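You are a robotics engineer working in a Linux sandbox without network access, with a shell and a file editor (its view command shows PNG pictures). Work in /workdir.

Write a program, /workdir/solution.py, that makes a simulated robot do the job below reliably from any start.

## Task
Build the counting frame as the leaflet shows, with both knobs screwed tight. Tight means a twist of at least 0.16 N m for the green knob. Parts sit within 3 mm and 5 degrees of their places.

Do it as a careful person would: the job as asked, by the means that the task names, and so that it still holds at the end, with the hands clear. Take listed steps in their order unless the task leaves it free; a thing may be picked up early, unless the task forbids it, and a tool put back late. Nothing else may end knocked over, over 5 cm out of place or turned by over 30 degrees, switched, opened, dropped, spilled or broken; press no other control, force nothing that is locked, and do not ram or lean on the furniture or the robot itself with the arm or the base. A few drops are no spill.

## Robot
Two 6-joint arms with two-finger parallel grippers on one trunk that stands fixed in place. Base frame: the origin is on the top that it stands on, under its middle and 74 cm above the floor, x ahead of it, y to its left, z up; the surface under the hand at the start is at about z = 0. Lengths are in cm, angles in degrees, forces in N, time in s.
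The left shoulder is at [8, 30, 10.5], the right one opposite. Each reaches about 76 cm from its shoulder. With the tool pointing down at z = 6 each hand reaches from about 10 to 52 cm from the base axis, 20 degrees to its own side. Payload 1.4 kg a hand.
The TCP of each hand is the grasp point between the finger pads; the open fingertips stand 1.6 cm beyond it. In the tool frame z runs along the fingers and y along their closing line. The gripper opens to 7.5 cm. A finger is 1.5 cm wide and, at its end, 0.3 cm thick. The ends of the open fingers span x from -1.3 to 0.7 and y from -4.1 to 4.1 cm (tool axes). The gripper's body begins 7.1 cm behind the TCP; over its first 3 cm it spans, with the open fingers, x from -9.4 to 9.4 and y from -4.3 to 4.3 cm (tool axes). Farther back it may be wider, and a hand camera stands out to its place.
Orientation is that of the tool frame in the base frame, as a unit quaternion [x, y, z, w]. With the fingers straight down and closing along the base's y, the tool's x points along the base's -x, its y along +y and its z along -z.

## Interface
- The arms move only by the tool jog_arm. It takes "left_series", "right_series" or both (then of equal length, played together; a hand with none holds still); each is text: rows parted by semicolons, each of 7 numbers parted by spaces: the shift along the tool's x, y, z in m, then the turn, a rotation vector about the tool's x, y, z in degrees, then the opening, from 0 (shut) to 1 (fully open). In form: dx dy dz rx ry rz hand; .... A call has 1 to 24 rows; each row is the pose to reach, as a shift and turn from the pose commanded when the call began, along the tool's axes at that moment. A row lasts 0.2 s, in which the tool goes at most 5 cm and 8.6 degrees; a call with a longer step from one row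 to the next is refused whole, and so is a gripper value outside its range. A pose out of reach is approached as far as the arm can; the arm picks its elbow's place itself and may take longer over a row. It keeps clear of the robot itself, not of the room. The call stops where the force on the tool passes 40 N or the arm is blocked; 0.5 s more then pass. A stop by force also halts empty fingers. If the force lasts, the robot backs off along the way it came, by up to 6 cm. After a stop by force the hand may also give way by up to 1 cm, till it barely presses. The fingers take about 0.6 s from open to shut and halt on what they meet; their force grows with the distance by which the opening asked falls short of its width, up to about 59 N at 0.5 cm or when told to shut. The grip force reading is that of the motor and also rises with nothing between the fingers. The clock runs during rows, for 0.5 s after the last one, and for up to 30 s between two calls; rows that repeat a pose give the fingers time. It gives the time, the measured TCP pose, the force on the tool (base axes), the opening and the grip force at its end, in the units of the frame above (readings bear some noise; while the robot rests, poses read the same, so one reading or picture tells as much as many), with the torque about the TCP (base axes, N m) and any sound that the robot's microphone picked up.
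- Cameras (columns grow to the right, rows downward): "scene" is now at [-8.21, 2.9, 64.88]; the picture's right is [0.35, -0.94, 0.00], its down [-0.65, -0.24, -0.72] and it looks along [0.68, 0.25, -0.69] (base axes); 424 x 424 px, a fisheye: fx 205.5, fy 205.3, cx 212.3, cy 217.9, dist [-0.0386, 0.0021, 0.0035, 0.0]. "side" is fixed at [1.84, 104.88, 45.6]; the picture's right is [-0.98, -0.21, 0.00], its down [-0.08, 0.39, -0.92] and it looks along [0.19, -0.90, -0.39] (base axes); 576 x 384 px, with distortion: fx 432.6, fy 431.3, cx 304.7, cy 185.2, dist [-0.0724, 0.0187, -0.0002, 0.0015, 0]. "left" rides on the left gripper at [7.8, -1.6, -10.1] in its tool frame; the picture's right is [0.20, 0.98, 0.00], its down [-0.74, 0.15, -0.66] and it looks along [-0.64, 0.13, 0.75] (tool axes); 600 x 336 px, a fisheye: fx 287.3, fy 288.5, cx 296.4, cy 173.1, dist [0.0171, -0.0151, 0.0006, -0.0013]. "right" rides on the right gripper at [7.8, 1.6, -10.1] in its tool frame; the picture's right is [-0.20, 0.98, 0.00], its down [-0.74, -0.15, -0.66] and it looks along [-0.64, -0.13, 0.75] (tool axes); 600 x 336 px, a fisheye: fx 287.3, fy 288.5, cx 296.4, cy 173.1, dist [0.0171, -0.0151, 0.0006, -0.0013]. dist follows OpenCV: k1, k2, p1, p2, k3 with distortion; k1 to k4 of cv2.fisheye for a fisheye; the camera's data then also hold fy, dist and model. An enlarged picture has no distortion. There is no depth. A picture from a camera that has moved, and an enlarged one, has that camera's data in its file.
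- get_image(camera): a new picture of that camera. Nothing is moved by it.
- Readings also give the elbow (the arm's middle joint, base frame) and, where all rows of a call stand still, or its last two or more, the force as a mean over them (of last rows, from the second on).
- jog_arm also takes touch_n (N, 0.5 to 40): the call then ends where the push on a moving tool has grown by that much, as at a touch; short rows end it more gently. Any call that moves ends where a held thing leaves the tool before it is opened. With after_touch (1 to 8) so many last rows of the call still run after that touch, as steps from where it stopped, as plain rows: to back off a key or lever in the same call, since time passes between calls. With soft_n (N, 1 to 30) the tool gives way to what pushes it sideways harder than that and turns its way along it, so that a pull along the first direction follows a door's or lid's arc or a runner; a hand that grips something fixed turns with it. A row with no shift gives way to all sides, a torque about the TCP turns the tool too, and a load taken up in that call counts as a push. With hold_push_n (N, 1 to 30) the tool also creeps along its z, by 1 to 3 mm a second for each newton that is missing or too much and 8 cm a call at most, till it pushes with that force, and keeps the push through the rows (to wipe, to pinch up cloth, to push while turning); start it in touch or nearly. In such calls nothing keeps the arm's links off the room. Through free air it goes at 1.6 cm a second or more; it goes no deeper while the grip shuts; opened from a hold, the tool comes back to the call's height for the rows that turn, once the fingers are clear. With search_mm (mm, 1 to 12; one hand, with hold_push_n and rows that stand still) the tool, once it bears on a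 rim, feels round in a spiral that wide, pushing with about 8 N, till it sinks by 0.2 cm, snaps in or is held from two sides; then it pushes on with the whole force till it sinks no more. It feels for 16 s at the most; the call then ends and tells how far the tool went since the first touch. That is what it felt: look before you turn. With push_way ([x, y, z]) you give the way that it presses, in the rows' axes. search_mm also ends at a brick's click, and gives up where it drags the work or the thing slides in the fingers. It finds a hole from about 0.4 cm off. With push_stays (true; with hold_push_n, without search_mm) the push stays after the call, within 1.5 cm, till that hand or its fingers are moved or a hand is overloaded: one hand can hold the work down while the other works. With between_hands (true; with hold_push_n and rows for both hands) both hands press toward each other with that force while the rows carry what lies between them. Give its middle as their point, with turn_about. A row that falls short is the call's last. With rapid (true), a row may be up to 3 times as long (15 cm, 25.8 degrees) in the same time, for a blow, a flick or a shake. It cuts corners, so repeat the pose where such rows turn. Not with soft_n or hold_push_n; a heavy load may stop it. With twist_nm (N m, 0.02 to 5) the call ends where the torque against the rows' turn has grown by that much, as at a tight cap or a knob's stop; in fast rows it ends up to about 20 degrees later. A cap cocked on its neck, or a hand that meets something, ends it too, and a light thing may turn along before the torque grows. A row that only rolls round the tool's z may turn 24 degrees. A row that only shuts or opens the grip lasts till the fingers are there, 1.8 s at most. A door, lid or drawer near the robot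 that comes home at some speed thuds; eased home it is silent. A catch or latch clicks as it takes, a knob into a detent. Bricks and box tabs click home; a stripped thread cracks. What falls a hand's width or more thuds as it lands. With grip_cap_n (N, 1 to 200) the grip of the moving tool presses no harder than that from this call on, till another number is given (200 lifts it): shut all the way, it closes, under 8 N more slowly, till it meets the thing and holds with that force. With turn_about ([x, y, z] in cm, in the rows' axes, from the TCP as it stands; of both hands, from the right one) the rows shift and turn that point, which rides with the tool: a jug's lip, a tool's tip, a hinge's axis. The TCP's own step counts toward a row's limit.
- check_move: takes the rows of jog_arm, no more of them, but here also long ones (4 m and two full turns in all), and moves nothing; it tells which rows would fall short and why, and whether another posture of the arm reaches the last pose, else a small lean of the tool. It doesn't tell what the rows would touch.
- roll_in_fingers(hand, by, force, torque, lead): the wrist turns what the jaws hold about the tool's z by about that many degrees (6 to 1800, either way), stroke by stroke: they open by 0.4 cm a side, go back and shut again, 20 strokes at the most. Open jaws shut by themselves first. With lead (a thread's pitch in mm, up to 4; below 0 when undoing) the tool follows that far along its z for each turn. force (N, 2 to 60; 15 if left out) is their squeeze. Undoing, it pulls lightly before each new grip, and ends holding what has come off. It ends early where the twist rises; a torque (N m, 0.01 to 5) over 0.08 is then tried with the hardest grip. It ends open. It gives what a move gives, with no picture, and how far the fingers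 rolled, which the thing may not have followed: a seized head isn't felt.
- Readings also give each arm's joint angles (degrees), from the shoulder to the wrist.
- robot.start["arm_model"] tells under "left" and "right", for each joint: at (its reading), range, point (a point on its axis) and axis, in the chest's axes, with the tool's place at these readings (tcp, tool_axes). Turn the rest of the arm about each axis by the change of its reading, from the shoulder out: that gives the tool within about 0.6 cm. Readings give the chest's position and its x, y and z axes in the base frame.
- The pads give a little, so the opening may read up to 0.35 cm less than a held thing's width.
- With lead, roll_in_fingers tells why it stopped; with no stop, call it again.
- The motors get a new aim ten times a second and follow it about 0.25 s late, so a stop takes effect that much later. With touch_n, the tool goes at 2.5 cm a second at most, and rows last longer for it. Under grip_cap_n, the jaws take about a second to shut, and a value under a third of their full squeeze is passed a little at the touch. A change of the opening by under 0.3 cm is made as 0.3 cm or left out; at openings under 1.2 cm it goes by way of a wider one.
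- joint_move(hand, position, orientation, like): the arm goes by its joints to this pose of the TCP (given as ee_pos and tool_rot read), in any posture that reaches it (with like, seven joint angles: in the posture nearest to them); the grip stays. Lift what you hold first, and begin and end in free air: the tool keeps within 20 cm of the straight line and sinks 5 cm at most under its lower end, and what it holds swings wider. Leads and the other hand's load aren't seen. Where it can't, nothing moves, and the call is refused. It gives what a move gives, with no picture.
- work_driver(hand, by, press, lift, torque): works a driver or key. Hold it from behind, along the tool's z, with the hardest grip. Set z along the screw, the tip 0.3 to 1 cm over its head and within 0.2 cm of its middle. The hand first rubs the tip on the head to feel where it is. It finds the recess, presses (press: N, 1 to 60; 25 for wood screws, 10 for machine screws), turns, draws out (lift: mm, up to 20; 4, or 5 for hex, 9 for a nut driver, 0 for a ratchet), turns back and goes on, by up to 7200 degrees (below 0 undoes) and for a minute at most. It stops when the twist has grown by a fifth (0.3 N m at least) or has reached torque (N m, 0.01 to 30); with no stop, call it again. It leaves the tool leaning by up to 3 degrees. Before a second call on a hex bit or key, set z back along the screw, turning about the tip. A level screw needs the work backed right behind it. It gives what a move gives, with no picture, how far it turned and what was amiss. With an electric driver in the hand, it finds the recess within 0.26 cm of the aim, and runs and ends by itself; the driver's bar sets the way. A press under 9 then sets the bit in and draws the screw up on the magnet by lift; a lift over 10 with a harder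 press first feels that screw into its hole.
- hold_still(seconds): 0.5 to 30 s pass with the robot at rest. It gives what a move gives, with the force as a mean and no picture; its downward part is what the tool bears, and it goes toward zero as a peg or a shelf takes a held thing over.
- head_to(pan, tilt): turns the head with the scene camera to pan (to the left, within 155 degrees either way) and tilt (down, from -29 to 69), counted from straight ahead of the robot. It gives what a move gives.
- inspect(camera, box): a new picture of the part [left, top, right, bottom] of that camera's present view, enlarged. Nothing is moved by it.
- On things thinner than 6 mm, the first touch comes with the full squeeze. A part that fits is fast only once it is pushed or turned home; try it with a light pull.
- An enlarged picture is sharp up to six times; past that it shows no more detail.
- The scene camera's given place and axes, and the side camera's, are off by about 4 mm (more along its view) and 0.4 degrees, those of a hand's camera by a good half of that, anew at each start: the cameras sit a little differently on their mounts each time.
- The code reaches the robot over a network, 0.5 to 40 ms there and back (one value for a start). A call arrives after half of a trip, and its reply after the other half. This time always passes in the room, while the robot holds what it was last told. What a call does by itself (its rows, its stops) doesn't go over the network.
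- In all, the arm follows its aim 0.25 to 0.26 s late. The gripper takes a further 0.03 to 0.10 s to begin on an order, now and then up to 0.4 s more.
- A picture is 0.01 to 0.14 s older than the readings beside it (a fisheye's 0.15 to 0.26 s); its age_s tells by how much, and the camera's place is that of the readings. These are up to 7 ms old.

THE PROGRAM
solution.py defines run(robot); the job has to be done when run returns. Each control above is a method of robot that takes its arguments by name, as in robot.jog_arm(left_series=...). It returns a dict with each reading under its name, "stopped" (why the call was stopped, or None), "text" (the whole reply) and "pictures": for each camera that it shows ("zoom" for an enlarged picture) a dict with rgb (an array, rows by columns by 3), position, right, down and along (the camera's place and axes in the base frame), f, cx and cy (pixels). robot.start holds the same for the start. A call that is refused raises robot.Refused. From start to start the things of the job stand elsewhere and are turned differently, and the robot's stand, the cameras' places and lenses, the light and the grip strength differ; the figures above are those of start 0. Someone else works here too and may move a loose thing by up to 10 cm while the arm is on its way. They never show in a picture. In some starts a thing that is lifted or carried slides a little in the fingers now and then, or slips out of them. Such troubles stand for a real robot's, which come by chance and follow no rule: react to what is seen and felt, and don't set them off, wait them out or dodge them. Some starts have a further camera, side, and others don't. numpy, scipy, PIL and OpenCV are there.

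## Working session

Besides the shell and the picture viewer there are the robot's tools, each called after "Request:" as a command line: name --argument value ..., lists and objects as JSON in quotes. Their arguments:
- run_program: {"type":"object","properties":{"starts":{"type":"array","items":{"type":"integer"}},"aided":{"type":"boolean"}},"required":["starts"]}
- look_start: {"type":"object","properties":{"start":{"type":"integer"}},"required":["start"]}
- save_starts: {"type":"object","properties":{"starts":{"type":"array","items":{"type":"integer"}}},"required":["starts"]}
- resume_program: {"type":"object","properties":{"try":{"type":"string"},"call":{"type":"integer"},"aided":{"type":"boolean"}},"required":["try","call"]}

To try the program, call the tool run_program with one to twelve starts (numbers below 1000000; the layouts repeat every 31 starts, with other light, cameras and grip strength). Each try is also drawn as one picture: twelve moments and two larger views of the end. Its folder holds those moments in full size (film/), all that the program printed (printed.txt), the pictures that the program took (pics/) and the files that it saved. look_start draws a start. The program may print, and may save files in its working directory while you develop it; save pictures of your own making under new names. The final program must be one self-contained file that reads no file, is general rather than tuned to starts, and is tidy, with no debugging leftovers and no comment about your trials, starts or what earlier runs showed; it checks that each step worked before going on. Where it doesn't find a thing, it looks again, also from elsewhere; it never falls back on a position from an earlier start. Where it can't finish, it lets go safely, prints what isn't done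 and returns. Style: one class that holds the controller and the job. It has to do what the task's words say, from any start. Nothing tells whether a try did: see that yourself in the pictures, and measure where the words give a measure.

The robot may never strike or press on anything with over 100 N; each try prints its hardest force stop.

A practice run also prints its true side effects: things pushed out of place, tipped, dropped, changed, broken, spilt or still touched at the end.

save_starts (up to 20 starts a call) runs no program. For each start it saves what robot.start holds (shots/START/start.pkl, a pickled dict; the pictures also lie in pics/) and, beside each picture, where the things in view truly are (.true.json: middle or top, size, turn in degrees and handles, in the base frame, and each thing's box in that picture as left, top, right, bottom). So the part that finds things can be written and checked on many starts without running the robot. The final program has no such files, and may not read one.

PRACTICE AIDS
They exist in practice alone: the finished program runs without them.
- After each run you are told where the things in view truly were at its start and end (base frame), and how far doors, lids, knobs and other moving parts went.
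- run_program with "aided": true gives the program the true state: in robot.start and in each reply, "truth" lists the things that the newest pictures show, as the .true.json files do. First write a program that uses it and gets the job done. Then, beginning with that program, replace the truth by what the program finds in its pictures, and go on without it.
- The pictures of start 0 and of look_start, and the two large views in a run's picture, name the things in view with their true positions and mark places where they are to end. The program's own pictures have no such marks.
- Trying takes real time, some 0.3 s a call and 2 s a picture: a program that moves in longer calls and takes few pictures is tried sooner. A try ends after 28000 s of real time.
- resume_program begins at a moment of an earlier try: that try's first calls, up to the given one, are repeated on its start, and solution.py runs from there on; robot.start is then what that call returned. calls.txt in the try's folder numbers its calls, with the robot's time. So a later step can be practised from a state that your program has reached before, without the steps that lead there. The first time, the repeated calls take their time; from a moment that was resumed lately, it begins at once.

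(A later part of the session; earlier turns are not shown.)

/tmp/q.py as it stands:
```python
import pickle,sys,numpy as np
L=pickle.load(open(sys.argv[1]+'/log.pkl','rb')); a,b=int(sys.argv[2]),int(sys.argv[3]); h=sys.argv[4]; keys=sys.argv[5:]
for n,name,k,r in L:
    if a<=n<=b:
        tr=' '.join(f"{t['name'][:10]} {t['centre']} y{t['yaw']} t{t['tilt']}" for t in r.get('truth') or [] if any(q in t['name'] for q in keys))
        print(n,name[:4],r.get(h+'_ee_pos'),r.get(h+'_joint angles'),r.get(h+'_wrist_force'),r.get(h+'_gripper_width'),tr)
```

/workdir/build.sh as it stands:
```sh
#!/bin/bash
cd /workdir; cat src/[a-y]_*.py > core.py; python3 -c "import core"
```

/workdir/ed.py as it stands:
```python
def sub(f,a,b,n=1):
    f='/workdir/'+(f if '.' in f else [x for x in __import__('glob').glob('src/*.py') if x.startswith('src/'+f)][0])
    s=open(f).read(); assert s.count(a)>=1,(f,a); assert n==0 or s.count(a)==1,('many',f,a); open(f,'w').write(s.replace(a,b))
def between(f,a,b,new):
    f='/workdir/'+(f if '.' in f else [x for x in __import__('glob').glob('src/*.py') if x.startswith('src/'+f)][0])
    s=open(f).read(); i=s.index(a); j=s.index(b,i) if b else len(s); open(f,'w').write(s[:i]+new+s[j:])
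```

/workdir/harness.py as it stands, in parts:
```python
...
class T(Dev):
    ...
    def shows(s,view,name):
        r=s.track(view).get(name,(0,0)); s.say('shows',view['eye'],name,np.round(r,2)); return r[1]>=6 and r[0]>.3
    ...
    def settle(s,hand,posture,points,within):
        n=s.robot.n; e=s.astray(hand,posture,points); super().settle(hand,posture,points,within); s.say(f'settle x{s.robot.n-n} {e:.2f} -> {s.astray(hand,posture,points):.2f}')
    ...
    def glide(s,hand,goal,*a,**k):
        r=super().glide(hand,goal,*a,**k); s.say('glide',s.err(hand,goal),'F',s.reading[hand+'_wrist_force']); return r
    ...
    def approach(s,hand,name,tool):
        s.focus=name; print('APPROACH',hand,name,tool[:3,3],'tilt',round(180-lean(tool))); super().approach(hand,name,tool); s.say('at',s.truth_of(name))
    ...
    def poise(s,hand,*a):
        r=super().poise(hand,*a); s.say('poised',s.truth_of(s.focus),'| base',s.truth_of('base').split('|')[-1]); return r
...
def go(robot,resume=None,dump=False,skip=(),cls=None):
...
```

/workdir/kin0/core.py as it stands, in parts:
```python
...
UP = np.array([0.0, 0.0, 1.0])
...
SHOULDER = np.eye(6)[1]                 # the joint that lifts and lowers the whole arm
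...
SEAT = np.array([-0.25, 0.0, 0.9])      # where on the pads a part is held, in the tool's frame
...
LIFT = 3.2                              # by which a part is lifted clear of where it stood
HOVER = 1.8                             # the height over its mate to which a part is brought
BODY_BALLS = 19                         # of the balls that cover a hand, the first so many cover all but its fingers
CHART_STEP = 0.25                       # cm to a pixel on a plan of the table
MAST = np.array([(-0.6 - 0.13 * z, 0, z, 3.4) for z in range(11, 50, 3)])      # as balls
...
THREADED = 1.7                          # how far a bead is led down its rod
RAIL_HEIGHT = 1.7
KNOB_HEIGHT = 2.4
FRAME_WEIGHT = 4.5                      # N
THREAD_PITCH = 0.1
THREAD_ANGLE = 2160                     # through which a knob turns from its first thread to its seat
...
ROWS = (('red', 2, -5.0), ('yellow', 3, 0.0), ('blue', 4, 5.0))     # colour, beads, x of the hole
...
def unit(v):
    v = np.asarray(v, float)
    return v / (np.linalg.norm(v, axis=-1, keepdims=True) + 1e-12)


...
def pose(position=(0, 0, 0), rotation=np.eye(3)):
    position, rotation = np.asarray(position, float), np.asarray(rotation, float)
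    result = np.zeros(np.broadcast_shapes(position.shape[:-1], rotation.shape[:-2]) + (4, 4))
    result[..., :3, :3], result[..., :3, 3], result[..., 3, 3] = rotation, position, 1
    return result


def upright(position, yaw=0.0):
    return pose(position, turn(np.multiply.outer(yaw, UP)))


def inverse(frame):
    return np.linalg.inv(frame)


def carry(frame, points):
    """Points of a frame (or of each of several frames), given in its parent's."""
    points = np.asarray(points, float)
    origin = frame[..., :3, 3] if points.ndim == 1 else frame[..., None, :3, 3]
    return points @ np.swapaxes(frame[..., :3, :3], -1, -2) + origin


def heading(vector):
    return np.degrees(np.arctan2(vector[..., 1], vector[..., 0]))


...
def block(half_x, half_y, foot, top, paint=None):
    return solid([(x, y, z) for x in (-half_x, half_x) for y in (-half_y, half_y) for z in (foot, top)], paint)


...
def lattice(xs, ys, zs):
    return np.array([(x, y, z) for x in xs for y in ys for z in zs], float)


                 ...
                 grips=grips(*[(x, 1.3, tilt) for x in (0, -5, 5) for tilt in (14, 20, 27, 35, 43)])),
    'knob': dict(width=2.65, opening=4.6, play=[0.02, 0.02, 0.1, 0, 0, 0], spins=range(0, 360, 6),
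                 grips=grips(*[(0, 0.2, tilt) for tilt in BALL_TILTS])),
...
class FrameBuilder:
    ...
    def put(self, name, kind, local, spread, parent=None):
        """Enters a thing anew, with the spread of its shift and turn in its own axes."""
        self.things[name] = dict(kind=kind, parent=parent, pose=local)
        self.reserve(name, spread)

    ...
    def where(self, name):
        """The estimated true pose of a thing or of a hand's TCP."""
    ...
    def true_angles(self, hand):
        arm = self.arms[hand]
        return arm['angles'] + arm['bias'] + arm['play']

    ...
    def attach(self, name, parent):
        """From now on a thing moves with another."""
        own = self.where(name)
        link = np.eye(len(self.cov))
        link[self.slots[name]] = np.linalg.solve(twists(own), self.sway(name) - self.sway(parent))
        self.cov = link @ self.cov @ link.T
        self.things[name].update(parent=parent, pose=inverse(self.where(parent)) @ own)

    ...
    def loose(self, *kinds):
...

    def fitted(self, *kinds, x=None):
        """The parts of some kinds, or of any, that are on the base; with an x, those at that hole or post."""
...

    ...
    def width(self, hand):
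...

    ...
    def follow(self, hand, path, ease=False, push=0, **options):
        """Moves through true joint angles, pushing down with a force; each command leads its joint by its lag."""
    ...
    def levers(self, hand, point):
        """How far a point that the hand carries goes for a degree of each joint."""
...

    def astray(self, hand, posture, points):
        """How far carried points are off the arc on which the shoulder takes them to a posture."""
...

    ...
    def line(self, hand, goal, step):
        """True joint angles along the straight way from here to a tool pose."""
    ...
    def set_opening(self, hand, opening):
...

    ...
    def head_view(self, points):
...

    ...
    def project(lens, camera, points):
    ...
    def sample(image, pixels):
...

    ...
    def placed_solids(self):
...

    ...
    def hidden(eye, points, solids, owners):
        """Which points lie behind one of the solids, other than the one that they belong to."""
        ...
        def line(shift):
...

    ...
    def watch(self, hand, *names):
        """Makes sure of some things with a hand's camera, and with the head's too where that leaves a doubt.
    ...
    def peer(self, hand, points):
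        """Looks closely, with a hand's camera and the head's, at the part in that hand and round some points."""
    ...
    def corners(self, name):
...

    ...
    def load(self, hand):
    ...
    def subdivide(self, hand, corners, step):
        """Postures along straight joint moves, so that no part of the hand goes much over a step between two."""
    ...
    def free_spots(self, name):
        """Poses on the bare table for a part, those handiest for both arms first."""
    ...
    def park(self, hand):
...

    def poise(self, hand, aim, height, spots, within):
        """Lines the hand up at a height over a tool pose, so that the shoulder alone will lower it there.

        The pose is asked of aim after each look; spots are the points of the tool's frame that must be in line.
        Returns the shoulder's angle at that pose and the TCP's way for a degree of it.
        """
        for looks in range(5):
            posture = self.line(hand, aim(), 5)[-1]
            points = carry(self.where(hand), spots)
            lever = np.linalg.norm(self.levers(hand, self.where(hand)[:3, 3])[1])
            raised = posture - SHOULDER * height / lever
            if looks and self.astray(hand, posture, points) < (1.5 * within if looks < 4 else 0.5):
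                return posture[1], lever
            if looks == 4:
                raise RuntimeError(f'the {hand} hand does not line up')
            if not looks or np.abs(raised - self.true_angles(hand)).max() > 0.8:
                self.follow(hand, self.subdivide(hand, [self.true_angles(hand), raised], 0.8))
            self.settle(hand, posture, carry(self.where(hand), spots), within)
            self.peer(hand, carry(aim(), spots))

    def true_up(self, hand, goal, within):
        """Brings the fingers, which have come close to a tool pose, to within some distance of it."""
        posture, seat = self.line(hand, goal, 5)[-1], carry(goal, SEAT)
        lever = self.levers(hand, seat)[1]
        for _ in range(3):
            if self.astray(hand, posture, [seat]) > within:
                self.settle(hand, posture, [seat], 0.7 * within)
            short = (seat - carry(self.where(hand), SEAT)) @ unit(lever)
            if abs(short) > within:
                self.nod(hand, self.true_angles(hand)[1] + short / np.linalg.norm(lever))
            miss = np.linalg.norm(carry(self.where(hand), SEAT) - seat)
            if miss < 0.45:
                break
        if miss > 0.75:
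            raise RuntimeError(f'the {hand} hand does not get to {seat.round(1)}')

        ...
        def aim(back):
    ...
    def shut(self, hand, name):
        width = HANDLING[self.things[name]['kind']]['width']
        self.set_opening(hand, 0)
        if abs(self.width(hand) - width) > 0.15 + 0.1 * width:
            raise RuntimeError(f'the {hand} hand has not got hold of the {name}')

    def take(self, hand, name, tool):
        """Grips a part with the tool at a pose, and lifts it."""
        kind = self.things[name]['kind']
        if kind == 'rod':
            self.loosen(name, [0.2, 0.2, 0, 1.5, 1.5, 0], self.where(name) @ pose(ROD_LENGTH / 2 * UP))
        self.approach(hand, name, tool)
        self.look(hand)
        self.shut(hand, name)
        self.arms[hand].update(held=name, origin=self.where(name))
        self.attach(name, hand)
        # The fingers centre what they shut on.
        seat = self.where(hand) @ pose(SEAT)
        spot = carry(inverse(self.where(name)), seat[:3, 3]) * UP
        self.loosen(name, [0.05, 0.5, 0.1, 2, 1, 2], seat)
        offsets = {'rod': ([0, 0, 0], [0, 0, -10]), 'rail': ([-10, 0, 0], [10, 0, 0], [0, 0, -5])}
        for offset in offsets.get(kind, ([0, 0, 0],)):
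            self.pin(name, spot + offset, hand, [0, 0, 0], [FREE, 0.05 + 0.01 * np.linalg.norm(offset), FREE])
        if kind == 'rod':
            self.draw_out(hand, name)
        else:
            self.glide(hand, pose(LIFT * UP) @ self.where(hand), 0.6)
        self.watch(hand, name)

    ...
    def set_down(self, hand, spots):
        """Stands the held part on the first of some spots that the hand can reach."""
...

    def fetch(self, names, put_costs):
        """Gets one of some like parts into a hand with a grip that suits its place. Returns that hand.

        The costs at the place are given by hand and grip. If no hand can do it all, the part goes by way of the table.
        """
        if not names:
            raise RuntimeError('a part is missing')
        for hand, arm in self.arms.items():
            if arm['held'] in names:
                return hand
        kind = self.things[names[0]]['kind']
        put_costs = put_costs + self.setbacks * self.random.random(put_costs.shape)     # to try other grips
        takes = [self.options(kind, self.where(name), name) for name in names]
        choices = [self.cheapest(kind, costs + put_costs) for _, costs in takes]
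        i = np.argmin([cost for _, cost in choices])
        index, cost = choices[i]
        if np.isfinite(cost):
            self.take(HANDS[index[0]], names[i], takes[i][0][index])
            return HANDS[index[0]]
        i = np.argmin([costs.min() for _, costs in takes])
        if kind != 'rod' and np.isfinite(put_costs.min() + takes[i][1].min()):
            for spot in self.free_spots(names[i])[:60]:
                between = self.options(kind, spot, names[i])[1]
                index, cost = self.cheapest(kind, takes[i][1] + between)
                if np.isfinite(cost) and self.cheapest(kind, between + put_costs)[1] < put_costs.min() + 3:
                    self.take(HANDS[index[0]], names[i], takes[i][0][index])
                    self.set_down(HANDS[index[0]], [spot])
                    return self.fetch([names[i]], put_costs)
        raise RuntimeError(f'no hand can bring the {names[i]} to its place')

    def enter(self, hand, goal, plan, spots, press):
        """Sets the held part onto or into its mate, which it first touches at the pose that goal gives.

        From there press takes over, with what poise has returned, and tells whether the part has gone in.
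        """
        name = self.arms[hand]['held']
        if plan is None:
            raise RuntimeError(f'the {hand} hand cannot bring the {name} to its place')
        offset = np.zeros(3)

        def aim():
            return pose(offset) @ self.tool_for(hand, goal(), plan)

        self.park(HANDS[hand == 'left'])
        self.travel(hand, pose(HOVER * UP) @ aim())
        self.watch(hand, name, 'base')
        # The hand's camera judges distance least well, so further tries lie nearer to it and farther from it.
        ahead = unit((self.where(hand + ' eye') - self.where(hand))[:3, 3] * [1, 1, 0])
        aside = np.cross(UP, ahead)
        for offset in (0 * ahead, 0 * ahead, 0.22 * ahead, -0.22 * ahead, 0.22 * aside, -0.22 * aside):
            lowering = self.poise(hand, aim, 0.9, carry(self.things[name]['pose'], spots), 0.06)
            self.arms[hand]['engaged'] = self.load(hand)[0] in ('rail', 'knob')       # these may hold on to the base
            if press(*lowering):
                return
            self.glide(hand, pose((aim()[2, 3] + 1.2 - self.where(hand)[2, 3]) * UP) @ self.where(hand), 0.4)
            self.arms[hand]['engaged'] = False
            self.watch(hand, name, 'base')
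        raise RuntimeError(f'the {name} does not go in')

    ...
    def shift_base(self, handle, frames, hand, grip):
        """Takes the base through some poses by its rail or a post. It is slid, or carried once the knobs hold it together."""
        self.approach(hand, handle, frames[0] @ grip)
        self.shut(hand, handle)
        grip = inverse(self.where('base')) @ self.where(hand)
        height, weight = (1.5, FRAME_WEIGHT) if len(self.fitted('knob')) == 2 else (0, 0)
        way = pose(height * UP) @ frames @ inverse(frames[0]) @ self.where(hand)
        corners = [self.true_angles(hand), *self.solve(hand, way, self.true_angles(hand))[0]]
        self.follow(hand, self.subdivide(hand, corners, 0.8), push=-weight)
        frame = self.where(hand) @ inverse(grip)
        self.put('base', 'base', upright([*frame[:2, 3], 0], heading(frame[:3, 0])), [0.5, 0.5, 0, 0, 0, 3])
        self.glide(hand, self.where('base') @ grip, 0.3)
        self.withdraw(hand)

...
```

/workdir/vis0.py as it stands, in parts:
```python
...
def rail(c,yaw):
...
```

```bash
cd /workdir; python3 /tmp/q.py runs/045_start142 482 491 right rail | cut -c1-200; python3 - <<'E'
import pickle,numpy as np
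L=pickle.load(open('runs/045_start142/log.pkl','rb'))
for n,name,k,r in L:
    if n==485: print(k['right_series'][:420]); print(r['text'][:600])
E
for d in 026_start0 041_start27 042_start78 043_start75; do echo $d; grep -h -B3 "slipped out" runs/$d/log.txt runs/$d/printed.txt 2>/dev/null | cut -c1-200 | head -4;  done; ls runs/045_start142/ov_04[89]* runs/045_start142/ov_05[0-4]*
```

```text
482 jog_ [42.69, 4.17, 1.79] [34.8, 38.5, 0.0, 82.6, 33.7, 53.8, -49.6] [-7.6, -5.1, 1.2] 3.16 top rail [42.4, 4.8, 0.9] y92.0 t0
483 jog_ [42.48, 4.0, 4.68] [34.9, 36.8, 0.0, 78.4, 40.3, 54.1, -49.3] [-0.4, -0.3, -4.1] 3.16 top rail [42.1, 4.7, 3.6] y92.0 t1
484 get_ None None None None top rail [42.1, 4.7, 3.6] y92.0 t1
485 jog_ [42.9, 4.2, 11.67] [34.8, 37.8, 0.0, 60.5, 58.0, 54.1, -49.2] [-1.1, -0.5, -0.4] 0.0 top rail [37.1, 4.8, 1.8] y93.0 t132
486 join [42.91, 4.2, 11.68] [34.8, 37.8, 0.0, 60.5, 58.0, 54.1, -49.2] [-0.8, -0.2, -0.4] 0.0 top rail [37.1, 4.8, 1.8] y93.0 t132
487 join [42.93, 4.17, 11.68] [34.7, 37.8, 0.0, 60.5, 58.0, 54.1, -49.2] [-0.5, 0.0, -0.5] 0.0 top rail [37.1, 4.8, 1.8] y93.0 t132
488 jog_ [42.95, 4.15, 11.68] [34.7, 37.8, 0.0, 60.5, 58.0, 54.1, -49.2] [-0.2, -1.1, -0.5] 5.25 top rail [37.1, 4.8, 1.8] y93.0 t132
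489 jog_ [43.28, 1.95, 14.03] [32.2, 36.5, 0.0, 56.9, 64.6, 53.4, -52.2] [-0.5, 0.8, -3.1] 5.25 top rail [37.1, 4.8, 1.8] y93.0 t132
490 jog_ [37.81, -58.69, 20.36] [-46.9, 27.6, 0.0, 52.9, 77.6, 70.5, -28.4] [4.2, -5.2, 2.8] 5.25 top rail [37.1, 4.8, 1.8] y93.0 t132
491 jog_ [-18.46, -56.38, 23.73] [-133.1, 14.8, 0.0, 61.5, 81.9, 88.7, -3.0] [-5.5, -4.9, 5.3] 5.25 top rail [37.1, 4.8, 1.8] y93.0 t132
0.011174 0.006121 0.006438 -3.368452 3.258541 3.574805 0.000000; -0.003528 0.002938 -0.006491 -3.253092 3.159295 3.560839 0.000000; -0.017639 0.001163 -0.020095 -3.136171 3.058567 3.545255 0.000000; -0.031068 0.000798 -0.034276 -3.017692 2.956359 3.528054 0.000000; -0.043726 0.001838 -0.048932 -2.897672 2.852681 3.509248 0.000000; -0.051546 -0.000294 -0.067716 -2.223606 2.722766 4.094627 0.000000; -0.062460 0.003542 
t: 798.0
left_ee_pos: [-23.1, 54.82, 24.58]
left_tool_rot: [0.922, -0.304, -0.224, -0.083]
left_wrist_force: [0.0, 0.3, -0.7]
left_torque: [-0.01, 0.01, 0.02]
left_gripper_width: 4.76
left_grip_force: 0.1
left_joint angles: [-139.6, 14.8, 0.0, 60.9, 76.7, 90.9, 3.8]
left_elbow: [-0.7, 35.71, 36.0]
right_ee_pos: [42.9, 4.2, 11.67]
right_tool_rot: [0.67, -0.65, -0.274, -0.231]
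right_wrist_force: [-1.1, -0.5, -0.4]
right_torque: [0.02, 0.0, -0.02]
right_gripper_width: 0.0
right_grip_force: 37.2
right_joint angles: [34.8, 37.8, 0.0, 60.5, 58.0, 54.1, -49.2]
right_elbow: [20.91, -19.61, 31.39]
righ
026_start0
     knob 1: true [16.0, 20.3, 1.2] yaw 100.0 tilt 0 | est-true [-0.08 -0.2   0.  ] lean 0.0
== start_knob(-9.8,) real 406: call 210 t=378.4
  [211] !! stopped in row 4 (left hand): the held thing left the tool; the commanded pose is now the measured one ['heard: thud, thud', 'stopped in row 4 (left hand): the held thing left the tool; the
Looking again: the knob 2 has slipped out of the left hand.
041_start27
  [491] confirm right ('rail',) 0.48/164 | 0.54/161 [-0.05  0.21 -1.01] 
  [491] taken: width 3.22 grip [4.69 0.07 0.7 ] rail: true [38.0, -19.3, 0.9] yaw 102.0 tilt 0 | est-true [ 0.15 -0.25  2.02] lean 6.6
  [492] !! stopped in row 1 (right hand): the held thing left the tool; the commanded pose is now the measured one ['stopped in row 1 (right hand): the held thing left the tool; the commanded pose is 
Setback: the rail has slipped out of the right hand.
042_start78
  [489] confirm right ('rail',) 0.72/141 | 0.72/141 [ 0.09  0.04 -0.03] 
  [489] taken: width 3.15 grip [ 0.22 -0.    2.18] rail: true [40.8, -36.8, 4.1] yaw -97.0 tilt 1 | est-true [0.05 0.18 0.09] lean 1.0
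  [490] !! stopped in row 4 (right hand): the held thing left the tool; the commanded pose is now the measured one ['stopped in row 4 (right hand): the held thing left the tool; the commanded pose is 
Setback: the rail has slipped out of the right hand.
043_start75
  [477] confirm right ('rail',) 0.87/146 | 0.86/144 [ 0.08 -0.01 -0.14] 
  [477] taken: width 3.14 grip [ 0.38 -0.    2.15] rail: true [39.5, -12.4, 3.5] yaw 71.0 tilt 1 | est-true [ 0.02 -0.14  0.08] lean 1.0
  [478] !! stopped in row 6 (right hand): the held thing left the tool; the commanded pose is now the measured one ['stopped in row 6 (right hand): the held thing left the tool; the commanded pose is 
Setback: the rail has slipped out of the right hand.
runs/045_start142/ov_0481_right.jpg
runs/045_start142/ov_0484_right.jpg
runs/045_start142/ov_0500_scene.jpg
runs/045_start142/ov_0504_left.jpg
runs/045_start142/ov_0505_left.jpg
runs/045_start142/ov_0512_left.jpg
runs/045_start142/ov_0514_left.jpg
runs/045_start142/ov_0520_left.jpg
runs/045_start142/ov_0534_scene.jpg
runs/045_start142/ov_0538_left.jpg
runs/045_start142/ov_0539_left1.jpg
runs/045_start142/ov_0539_scene.jpg
runs/045_start142/ov_0541_left.jpg
runs/045_start142/ov_0542_left1.jpg
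runs/045_start142/ov_0542_scene.jpg
runs/045_start142/ov_0546_left.jpg
```

```bash
cd /workdir; cat ed.py; cat src/e_plan.py; grep -n "'rail'" src/*.py | cut -c1-150
```

```text
def sub(f,a,b,n=1):
    f='/workdir/'+(f if '.' in f else [x for x in __import__('glob').glob('src/*.py') if x.startswith('src/'+f)][0])
    s=open(f).read(); assert s.count(a)>=1,(f,a); assert n==0 or s.count(a)==1,('many',f,a); open(f,'w').write(s.replace(a,b))
def between(f,a,b,new):
    f='/workdir/'+(f if '.' in f else [x for x in __import__('glob').glob('src/*.py') if x.startswith('src/'+f)][0])
    s=open(f).read(); i=s.index(a); j=s.index(b,i) if b else len(s); open(f,'w').write(s[:i]+new+s[j:])
    # ---- Planning ------------------------------------------------------------------------

    def arm_balls(self, hand, angles, opening=None, load=None):
        """Balls (x, y, z, radius) that cover the arm and the hand, the latter with its load (kind, pose in hand)."""
        arm = self.arms[hand]
        links = self.chain(hand, np.reshape(angles, (-1, 6)))
        joints = self.joint_axes(hand, links)[1]
        limbs = []
        for first, second, count, radius in ((0, 0, 1, 3.5), (1, 1, 1, 5.8), (1, 2, 8, 3.8), (2, 3, 8, 3.6), (3, 4, 3, 3.8)):
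            part = np.linspace(0, 1, count)[:, None]
            centres = joints[:, first, None] * (1 - part) + joints[:, second, None] * part
            limbs.append(np.dstack([centres, np.full(centres.shape[:2], radius)]))
        half = (self.width(hand) if opening is None else opening) / 2
        lens = self.things[hand + ' eye']['pose']
        camera = carry(lens, [0, 0, -1.1])
        balls = [(*camera, 1.9)] + [(-4.4, 0, z, 3.3) for z in (-12, -15, -18)]
        balls += [(*(camera + part * ([-2, 0, -15] - camera)), 1.0) for part in np.linspace(0.2, 0.7, 6)]
        balls += [(x, y, -8.6, 1.6) for x in (-7.8, -4.4, -1.0) for y in (-3.2, 0, 3.2)]
        for side in (-1, 1):
            balls += [(x, side * (half + r), z, r) for x, z, r in (
                (0.25, 1.4, 0.2), (-0.45, 1.4, 0.2), (0.3, 0.4, 0.25), (-1.2, 0.4, 0.25), (0.35, -0.8, 0.35),
                (-0.9, -0.8, 0.35), (-2.1, -0.8, 0.35), (0.2, -2.3, 0.6), (-1.5, -2.3, 0.6), (-3.1, -2.3, 0.6),
                (0, -4.2, 1.0), (-2.1, -4.2, 1.0), (-4.2, -4.2, 1.0), (-0.2, -6.3, 1.3), (-3, -6.3, 1.3),
                (-5.8, -6.3, 1.3), (-8.4, -6.9, 1.2))]
        if load is not None:
            kind, grip = load
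            if kind == 'rod':
                balls += [(*carry(grip, [0, 0, z]), 0.5) for z in np.linspace(0.5, ROD_LENGTH - 0.5, 13)]
            elif kind == 'rail':
                balls += [(*carry(grip, [x, y, 0.85]), 0.9) for x in np.linspace(-11, 11, 15) for y in (-0.8, 0.8)]
            else:
                balls.append((*grip[:3, 3], 1.45))
        balls = np.array(balls)
        centres = carry(links[:, 5] @ arm['tool'], balls[:, :3])
        return np.hstack(limbs), np.dstack([centres, np.broadcast_to(balls[:, 3], centres.shape[:2])])

    def load(self, hand):
        thing = self.things.get(self.arms[hand]['held'])
        return thing and (thing['kind'], thing['pose'])

    @staticmethod
    def distance(frame, part, points):
        """How far points lie outside the box round a solid."""
        beyond = np.abs(carry(inverse(frame), points) - part['middle']) - part['half']
        return np.linalg.norm(np.maximum(beyond, 0), axis=-1) + np.minimum(beyond.max(-1), 0)

    def clearance(self, hand, angles, opening=None, load=None, ignore=(), alone=False):
        """For each posture, the least gap to the table, the things on it and the robot itself."""
        def gap(first, second):
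            distance = np.linalg.norm(first[:, :, None, :3] - second[:, None, :, :3], axis=3)
            return (distance - first[:, :, None, 3] - second[:, None, :, 3]).min((1, 2))

        limbs, tool = self.arm_balls(hand, angles, opening, load)
        balls = np.hstack([limbs[:, 3:], tool])
        bulk = np.hstack([limbs[:, 3:], tool[:, :BODY_BALLS], tool[:, BODY_BALLS::3]])
        gaps = [gap(bulk, MAST[None]) - 1, gap(tool, limbs[:, 1:9]) - 0.4 + 0.2 * min(self.setbacks, 3)]
        if 'table' not in ignore:
            gaps.append((balls[..., 2] - balls[..., 3]).min(1))
        other = HANDS[hand == 'left']
        other_limbs, other_tool = self.arm_balls(other, self.true_angles(other), load=self.load(other))
        gaps.append(gap(bulk, other_limbs[:, :2] if alone else np.hstack([other_limbs, other_tool[:, ::2]])) - 1)
        for name, frame, part in self.placed_solids():
            if name not in ignore and self.things[name]['parent'] not in HANDS:
                gaps.append((self.distance(frame, part, balls[..., :3]) - balls[..., 3]).min(1))
        return np.min(gaps, axis=0)

    def subdivide(self, hand, corners, step):
        """Postures along straight joint moves, so that no part of the hand goes much over a step between two."""
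        path = []
        for first, second in zip(corners, corners[1:]):
            ends = self.tool_pose(hand, np.linspace(first, second, 5))
            shift = np.linalg.norm(np.diff(ends[:, :3, 3], axis=0), axis=1).sum()
            angle = np.linalg.norm(turn_vector(ends[1:, :3, :3] @ ends[:-1, :3, :3].transpose(0, 2, 1)), axis=1).sum()
            count = int(max(shift, angle / 2.2, np.abs(second - first).max() / 3) / step) + 1
            path.append(np.linspace(first, second, count + 1)[1:])
        return np.vstack(path)

    def route(self, hand, goal):
        """Corners of a clear way, in joint space, from here to a posture."""
        arm, load, start = self.arms[hand], self.load(hand), self.true_angles(hand)
        ends = np.array([start, goal])
        needs = np.minimum(self.clearance(hand, ends, load=load) - 0.15, 1.5)
        end_points = self.tool_pose(hand, ends)[:, :3, 3]

        def clear(first, second):
            for step in (5.0, 1.2):
                path = self.subdivide(hand, [first, second], step)
                away = np.linalg.norm(self.tool_pose(hand, path)[:, None, :3, 3] - end_points, axis=2)
                need = np.minimum((needs + 0.15 * np.maximum(away - 1, 0)).min(1), 1.5)
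                if np.any(self.clearance(hand, path, load=load) < need):
                    return False
            return True

        if clear(start, goal):
            return [start, goal]
        # Otherwise the hand rises at both ends, and further corners are drawn at random.
        nodes, lifts = [start, goal], (3, 6, 10, 14, 18)
        for end, frame in zip(ends, self.tool_pose(hand, ends)):
            raised = pose(frame[:3, 3] + np.outer(lifts, UP), frame[:3, :3])
            nodes += list(np.clip(self.solve(hand, raised, end)[0], arm['low'] + arm['bias'], arm['high'] + arm['bias']))
        nodes, known = np.array(nodes), {}
        for attempt in range(8):
            if attempt:
                part = self.random.random((25, 1))
                extra = start + part * (goal - start) + [0, -12, -12, -5, 0, 0]
                extra += self.random.normal(size=(25, 6)) * (8 + 3 * attempt) * [1, 1, 1, 1, 0.5, 0.7]
                nodes = np.vstack([nodes, np.clip(extra, arm['low'] + arm['bias'], arm['high'] + arm['bias'])])
            usable = np.append([True, True], self.clearance(hand, nodes[2:], load=load) > max(needs.min(), 0.3))
            lengths = np.linalg.norm((nodes[:, None] - nodes) * [1, 1, 1, 0.7, 0.5, 0.3], axis=2) + 5
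            lengths[~usable] = lengths[:, ~usable] = np.inf
            for _ in range(60):
                for (first, second), free in known.items():
                    if not free:
                        lengths[first, second] = lengths[second, first] = np.inf
                before = shortest_path(lengths, indices=1, return_predecessors=True)[1]
                if before[0] < 0:
                    break
                order = [0]
                while order[-1] != 1:
                    order.append(before[order[-1]])
                for leg in zip(order, order[1:]):
                    if leg not in known:
                        known[leg] = clear(*nodes[list(leg)])
                    if not known[leg]:
                        break
                else:
                    return list(nodes[order])
        raise RuntimeError(f'no clear way for the {hand} hand')

    def travel(self, hand, goal):
        """Takes the hand, clear of everything, to a tool pose or a posture."""
        arm = self.arms[hand]
        if np.ndim(goal) == 2:
            angles, margins = self.solve(hand, goal)
            if margins[0] < -2.5:
                raise RuntimeError(f'the {hand} hand cannot reach {goal[:3, 3].round(1)}')
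            goal = angles[0]
        else:
            goal = np.clip(goal, arm['low'] + arm['bias'], arm['high'] + arm['bias'])
        self.follow(hand, self.subdivide(hand, self.route(hand, goal), 2.0 if arm['held'] else 2.8), ease=True)

src/a_head.py:67:          + [('rail', 0.0, POST_TOP)] + [('knob', x, KNOB_STARTED) for x in (-POST_X, POST_X)])
src/a_head.py:169:    'rail': [block(11.8, 1.6, foot, RAIL_HEIGHT, 'wood') for foot in (0, RAIL_HEIGHT - 0.02)]
src/a_head.py:223:    'rail': pattern('wood', pose(), range(0, 180, 3), 0.7, [1, 1, 0, 0, 0, 3], lattice(LENGTHWISE, [-1.2, 1.2], [0.85]),
src/a_head.py:231:STOCK = {'leaflet': 1, 'base': 1, 'rail': 1, 'rod': 3, **{colour: count for colour, count, _ in ROWS}, 'knob': 2}
src/a_head.py:250:    'rail': dict(width=3.1, opening=5.2, depth=STUD_TOP - POST_TOP, play=[0.03, 0.03, 0.05, 0, 0, 0.2], spins=[0, 180],
src/e_plan.py:29:            elif kind == 'rail':
src/f_handle.py:72:        yaws = np.arange(0.0, 180, 20) if kind == 'rail' else np.zeros(1)
src/f_handle.py:160:        offsets = {'rod': ([0, 0, 0], [0, 0, -10]), 'rail': ([-10, 0, 0], [10, 0, 0], [0, 0, -5])}
src/f_handle.py:197:        return goal @ upright([0, 0, 0], 180 * round(spin / 180) if kind == 'rail' else spin) @ inverse(local)
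src/f_handle.py:288:            self.arms[hand]['engaged'] = self.load(hand)[0] in ('rail', 'knob')       # these may hold on to the base
src/g_survey.py:81:        matches = [self.match(chart, PATTERNS[kind]) for kind in ['base'] + ['frame'] * len(self.fitted('rail'))]
src/h_job.py:50:        hand = self.fetch(self.loose('rail'), self.options('rail', self.on_base(x, z))[1])
src/h_job.py:163:            if not self.fitted('rail'):
src/h_job.py:164:                yield self.cheapest('rail', self.options('rail', self.on_base(0, POST_TOP))[1])[1]
src/h_job.py:255:            handle = 'rail' if self.fitted('rail') else 'base'
```

```bash
cd /workdir; ls runs/045_start142/ov_05[5-9]* runs/045_start142/ov_06* | tr '\n' ' ' | sed 's/runs\/045_start142\///g'; ls runs/045_start142/ck_* | tr '\n' ' ' | sed 's/runs\/045_start142\///g'; python3 mont.py 3 600 runs/045_start142/ov_0512_left.jpg runs/045_start142/ov_0539_scene.jpg runs/045_start142/ov_0538_left.jpg
```

```text
ov_0560_scene.jpg ov_0564_left.jpg ov_0565_left1.jpg ov_0565_scene.jpg ov_0567_left.jpg ov_0568_left1.jpg ov_0568_scene.jpg ov_0572_left.jpg ov_0586_scene.jpg ov_0590_right.jpg ov_0591_right1.jpg ov_0591_scene.jpg ov_0603_scene.jpg ov_0607_right.jpg ov_0608_right1.jpg ov_0608_scene.jpg ck_117.pkl ck_167.pkl ck_201.pkl ck_237.pkl ck_270.pkl ck_298.pkl ck_332.pkl ck_366.pkl ck_37.pkl ck_405.pkl ck_440.pkl ck_470.pkl ck_508.pkl ck_534.pkl ck_560.pkl ck_586.pkl ck_603.pkl ck_78.pkl 
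```

View /tmp/a.png

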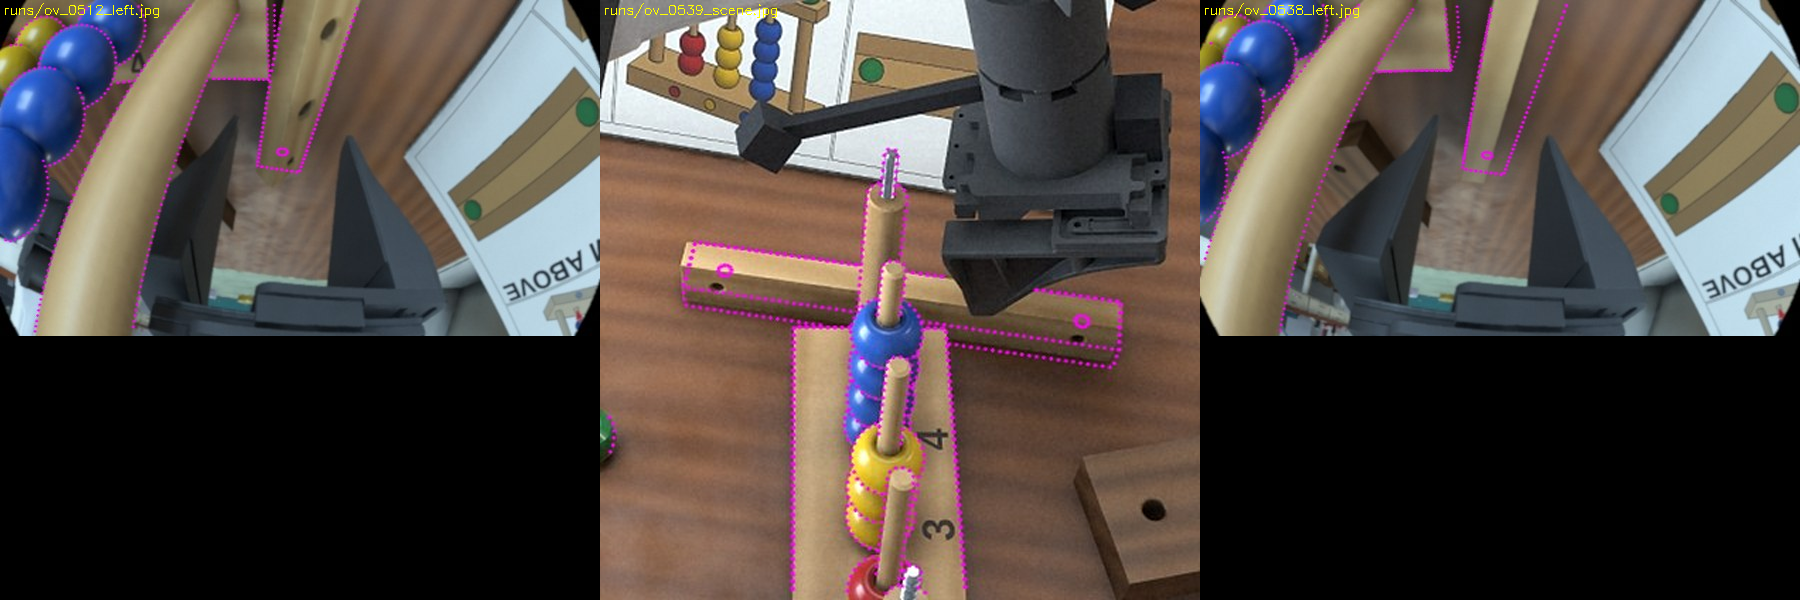

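```bash
cd /workdir; cat > /tmp/e.py <<'E'
from ed import *
# 1: poise higher, stop rocking once the part touches
sub('a',"HOVER = 1.8                             # the height over its mate to which a part is brought\n",
"HOVER = 1.8                             # the height over its mate to which a part is brought\nPOISE = 1.3                             # and that at which it is lined up\n")
between('f',"    def poise(self","    def true_up(",'''    def poise(self, hand, aim, spots, within):
        """Lines the hand up over a tool pose, so that the shoulder alone will lower it there, or till it has sunk that low.

        The pose is asked of aim after each look; spots are the points of the tool's frame that must be in line.
        Returns the shoulder's angle at that pose and the TCP's way for a degree of it.
        """
        for looks in range(5):
            posture = self.line(hand, aim(), 5)[-1]
            points = carry(self.where(hand), spots)
            lever = np.linalg.norm(self.levers(hand, self.where(hand)[:3, 3])[1])
            raised = posture - SHOULDER * POISE / lever
            sunk = np.mean(points - carry(aim(), spots), axis=0)[2] < 0
            if looks and (sunk or self.astray(hand, posture, points) < (1.5 * within if looks < 4 else 0.5)):
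                return posture[1], lever
            if looks == 4:
                raise RuntimeError(f'the {hand} hand does not line up')
            if not looks or np.abs(raised - self.true_angles(hand)).max() > 0.8:
                self.follow(hand, self.subdivide(hand, [self.true_angles(hand), raised], 0.8))
            self.settle(hand, posture, carry(self.where(hand), spots), within)
            self.peer(hand, carry(aim(), spots))

''')
sub('f',"self.poise(hand, aim, 0.9, carry","self.poise(hand, aim, carry")
sub('f',"""            self.glide(hand, pose((aim()[2, 3] + 1.2 - self.where(hand)[2, 3]) * UP) @ self.where(hand), 0.4)
            self.arms[hand]['engaged'] = False
            self.watch(hand, name, 'base')
""","""            self.glide(hand, pose((aim()[2, 3] + POISE - self.where(hand)[2, 3]) * UP) @ self.where(hand), 0.4)
            self.watch(hand, name, 'base')
            self.arms[hand]['engaged'] = False
""")
# 2: a base held by its post is carried
sub('h',"""        \"\"\"Takes the base through some poses by its rail or a post. It is slid, or carried once the knobs hold it together.\"\"\"""",
"""        \"\"\"Carries the base through some poses by a post or by its rail. A rail that no knobs hold yet can only slide it.\"\"\"""")
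sub('h',"        height, weight = (1.5, FRAME_WEIGHT) if len(self.fitted('knob')) == 2 else (0, 0)\n",
"        height, weight = (1.0, BASE_WEIGHT) if handle == 'base' else (1.5, FRAME_WEIGHT) if len(self.fitted('knob')) == 2 else (0, 0)\n")
sub('a',"FRAME_WEIGHT = 4.5                      # N\n","BASE_WEIGHT = 3.0                       # N\nFRAME_WEIGHT = 4.5\n")
# 3: rail on edge
sub('a',"RAIL_HEIGHT = 1.7\n","RAIL_HEIGHT = 1.7\nRAIL_WIDTH = 3.2\n")
sub('a',"    'rail': [block(11.8, 1.6, foot,","    'rail on edge': [block(11.8, RAIL_HEIGHT / 2, foot, RAIL_WIDTH, 'wood') for foot in (0, RAIL_WIDTH - 0.02)],\n    'rail': [block(11.8, RAIL_WIDTH / 2, foot,")
sub('a',"    'knob': dict(width=2.65","    'rail on edge': dict(width=1.65, opening=4.0, spins=[0, 180]),\n    'knob': dict(width=2.65")
sub('e',"elif kind == 'rail':","elif 'rail' in kind:")
sub('f',"np.arange(0.0, 180, 20) if kind == 'rail' else","np.arange(0.0, 180, 20) if 'rail' in kind else")
sub('f',"round(spin / 180) if kind == 'rail' else","round(spin / 180) if 'rail' in kind else")
sub('f',"""        self.set_opening(hand, 0)
        if abs(self.width(hand) - width)""","""        self.set_opening(hand, 0)
        if name in self.loose('rail') and abs(self.width(hand) - RAIL_HEIGHT) < 0.25:
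            self.tip_over(hand)
            raise RuntimeError('the rail had to be laid flat')
        if abs(self.width(hand) - width)""")
sub('f',"""    def take(self, hand, name, tool):""","""    def hold(self, hand, name):
        self.arms[hand].update(held=name, origin=self.where(name))
        self.attach(name, hand)

    def take(self, hand, name, tool):""")
sub('f',"""        self.arms[hand].update(held=name, origin=self.where(name))
        self.attach(name, hand)
        # The fingers""","""        self.hold(hand, name)
        # The fingers""")
sub('f',"""    def fetch(self, names, put_costs):""",'''    def tip_over(self, hand):
        """Lays the rail, which stands on its edge between the shut fingers, on the face that has the rods' sockets.

        It is stood broadside to the head, which tells its faces apart, and is pushed over there.
        """
        place, across = self.where('rail')[:3, 3], unit(self.where(hand)[:3, 1] * [1, 1, 0])
        place = place + across * ((carry(self.where(hand), SEAT) - place) @ across)
        self.put('rail', 'rail on edge', upright([*place[:2], 0], heading(across) - 90), [0.5, 0.1, 0.1, 0, 0, 1])
        self.hold(hand, 'rail')
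        grip = inverse(self.things['rail']['pose'])
        self.glide(hand, pose(LIFT * UP) @ self.where(hand), 0.6)
        eye, spots = self.head[:3, 3], self.free_spots('rail')
        sockets = lattice([x for _, _, x in ROWS], [0], [RAIL_WIDTH / 2])
        screened = self.hidden(eye, carry(spots, sockets).reshape(-1, 3), self.placed_solids(), -1).reshape(-1, 3).any(1)
        broadside = np.abs(np.sum(spots[:, :2, 1] * unit(eye[:2] - spots[:, :2, 3]), axis=1)) > 0.8
        self.set_down(hand, spots[broadside & ~screened])
        self.park(hand)
        view = self.head_view(self.corners('rail'))
        if not self.shows(view, 'rail'):
            raise RuntimeError('the rail is not where it was')
        frame = self.where('rail')
        near = np.sign((eye - frame[:3, 3]) @ frame[:3, 1])
        patches = sockets[:, None] + lattice(np.linspace(-1.2, 1.2, 13), [near * RAIL_HEIGHT / 2], np.linspace(-0.6, 0.6, 7))
        levels = self.sample(view['level'], self.project(view, self.where('scene eye'), carry(frame, patches)))
        side = near if np.median(np.median(levels, axis=1) - levels.min(1)) > 0.25 else -near
        self.approach(hand, 'rail', pose(1.7 * UP) @ frame @ grip)
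        self.glide(hand, pose(3.2 * side * frame[:3, 1]) @ self.where(hand), 0.4)

    def fetch(self, names, put_costs):''')
E
PYTHONPATH=. python3 /tmp/e.py && ./build.sh && cat stub_dev.py && cat > solution.py <<'E'
import sys; sys.path.insert(0,'/workdir')
from harness import *
def run(robot): go(robot,resume='/workdir/runs/045_start142/ck_508.pkl',skip=('knob',))
E
grep -n "==" runs/045_start142/log.txt | tail -n 6; sed -n 505,512p runs/045_start142/calls.txt | cut -c1-100
```

```text
import sys; sys.path.insert(0,'/workdir')
from harness import *
def run(robot): go(robot,dump=True)
433:== fit_rail('rail', 0.0, 15.8) real 1063: call 470 t=762.2
485:== fit_rail('rail', 0.0, 15.8) real 1132: call 508 t=844.9
529:== fit_rail('rail', 0.0, 15.8) real 1168: call 534 t=889.5
575:== fit_rail('rail', 0.0, 15.8) real 1231: call 560 t=935.7
621:== fit_rail('rail', 0.0, 15.8) real 1295: call 586 t=985.4
659:== fit_rail('rail', 0.0, 15.8) real 1330: call 603 t=1018.5
505 831.8 s get_image
506 838.8 s jog_arm
507 844.2 s jog_arm
508 844.9 s jog_arm
509 851.4 s jog_arm
510 856.8 s jog_arm
511 858.4 s jog_arm
512 858.4 s get_image
```

Request:
resume_program --try "045_start142" --call 508 --aided true

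```text
start 142: the program ran to its end; ended at 1202 s after 158 calls; force stops 0; side effects: none; picture: runs/046_start142/film.png
truly, at the start (base frame, cm): counting frame base middle [23.1, 3.3, 9.3], turned 11.0 degrees; wooden rod middle [27.0, -9.5, 8.5], turned -67.0 degrees; wooden rod middle [28.8, -13.7, 8.5], turned -67.0 degrees; wooden rod middle [30.5, -17.8, 8.5], turned -67.0 degrees; red wooden bead middle [28.9, 45.7, 1.8], turned -98.0 degrees; red wooden bead middle [21.7, 40.2, 1.8], turned -98.0 degrees; yellow wooden bead middle [23.4, 52.9, 1.8], turned -98.0 degrees; yellow wooden bead middle [34.4, 38.5, 1.8], turned -98.0 degrees; yellow wooden bead middle [29.7, 52.1, 1.8], turned -98.0 degrees; blue wooden bead middle [22.5, 46.6, 1.8], turned -98.0 degrees; blue wooden bead middle [28.0, 39.4, 1.8], turned -98.0 degrees; blue wooden bead middle [36.1, 51.2, 1.8], turned -98.0 degrees; blue wooden bead middle [35.2, 44.9, 1.8], turned -98.0 degrees; top rail middle [42.2, 4.8, 0.9], turned 93.0 degrees; green knob middle [29.8, 26.9, 1.2], turned -77.0 degrees; green knob middle [26.1, 18.7, 1.2], turned -106.0 degrees
truly, at the end (base frame, cm): counting frame base middle [23.0, 3.4, 9.3], turned 11.0 degrees; wooden rod middle [18.1, 2.4, 8.7], turned -86.0 degrees; wooden rod middle [23.1, 3.3, 8.7], turned -90.0 degrees; wooden rod middle [27.9, 4.3, 8.7], turned -52.0 degrees; red wooden bead middle [18.1, 2.4, 4.1], turned 141.0 degrees; red wooden bead middle [18.1, 2.4, 6.7], turned 110.0 degrees; yellow wooden bead middle [23.1, 3.4, 6.7], turned 140.0 degrees; yellow wooden bead middle [23.1, 3.3, 9.3], turned -152.0 degrees; yellow wooden bead middle [23.1, 3.3, 4.1], turned 172.0 degrees; blue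 wooden bead middle [28.0, 4.3, 11.9], turned 174.0 degrees; blue wooden bead middle [28.0, 4.3, 4.1], turned -173.0 degrees; blue wooden bead middle [28.0, 4.2, 9.3], turned -157.0 degrees; blue wooden bead middle [27.9, 4.2, 6.7], turned -158.0 degrees; top rail middle [40.7, -3.3, 1.6], turned 81.0 degrees; green knob middle [29.8, 26.9, 1.2], turned -77.0 degrees; green knob middle [26.1, 18.7, 1.2], turned -106.0 degrees
  [543] !! None ['the left upper arm leant on something, up to 14 N'] [fit_rail('rail', 0.0, 15.8) @508]
Setback: the rail had to be laid flat. [fit_rail('rail', 0.0, 15.8) @508]
  [544] !! None ['the left upper arm leant on something, up to 15 N'] [fit_rail('rail', 0.0, 15.8) @508]
Setback: the rail had to be laid flat. [fit_rail('rail', 0.0, 15.8) @557]
Setback: the rail is not where it was. [fit_rail('rail', 0.0, 15.8) @598]
Setback: the rail is not where it was. [fit_rail('rail', 0.0, 15.8) @615]
Setback: the rail had to be laid flat. [fit_rail('rail', 0.0, 15.8) @632]
Not done: a rail. [fit_rail('rail', 0.0, 15.8) @632]
real time 566 calls 666 t 1201.9 [fit_rail('rail', 0.0, 15.8) @632]
```

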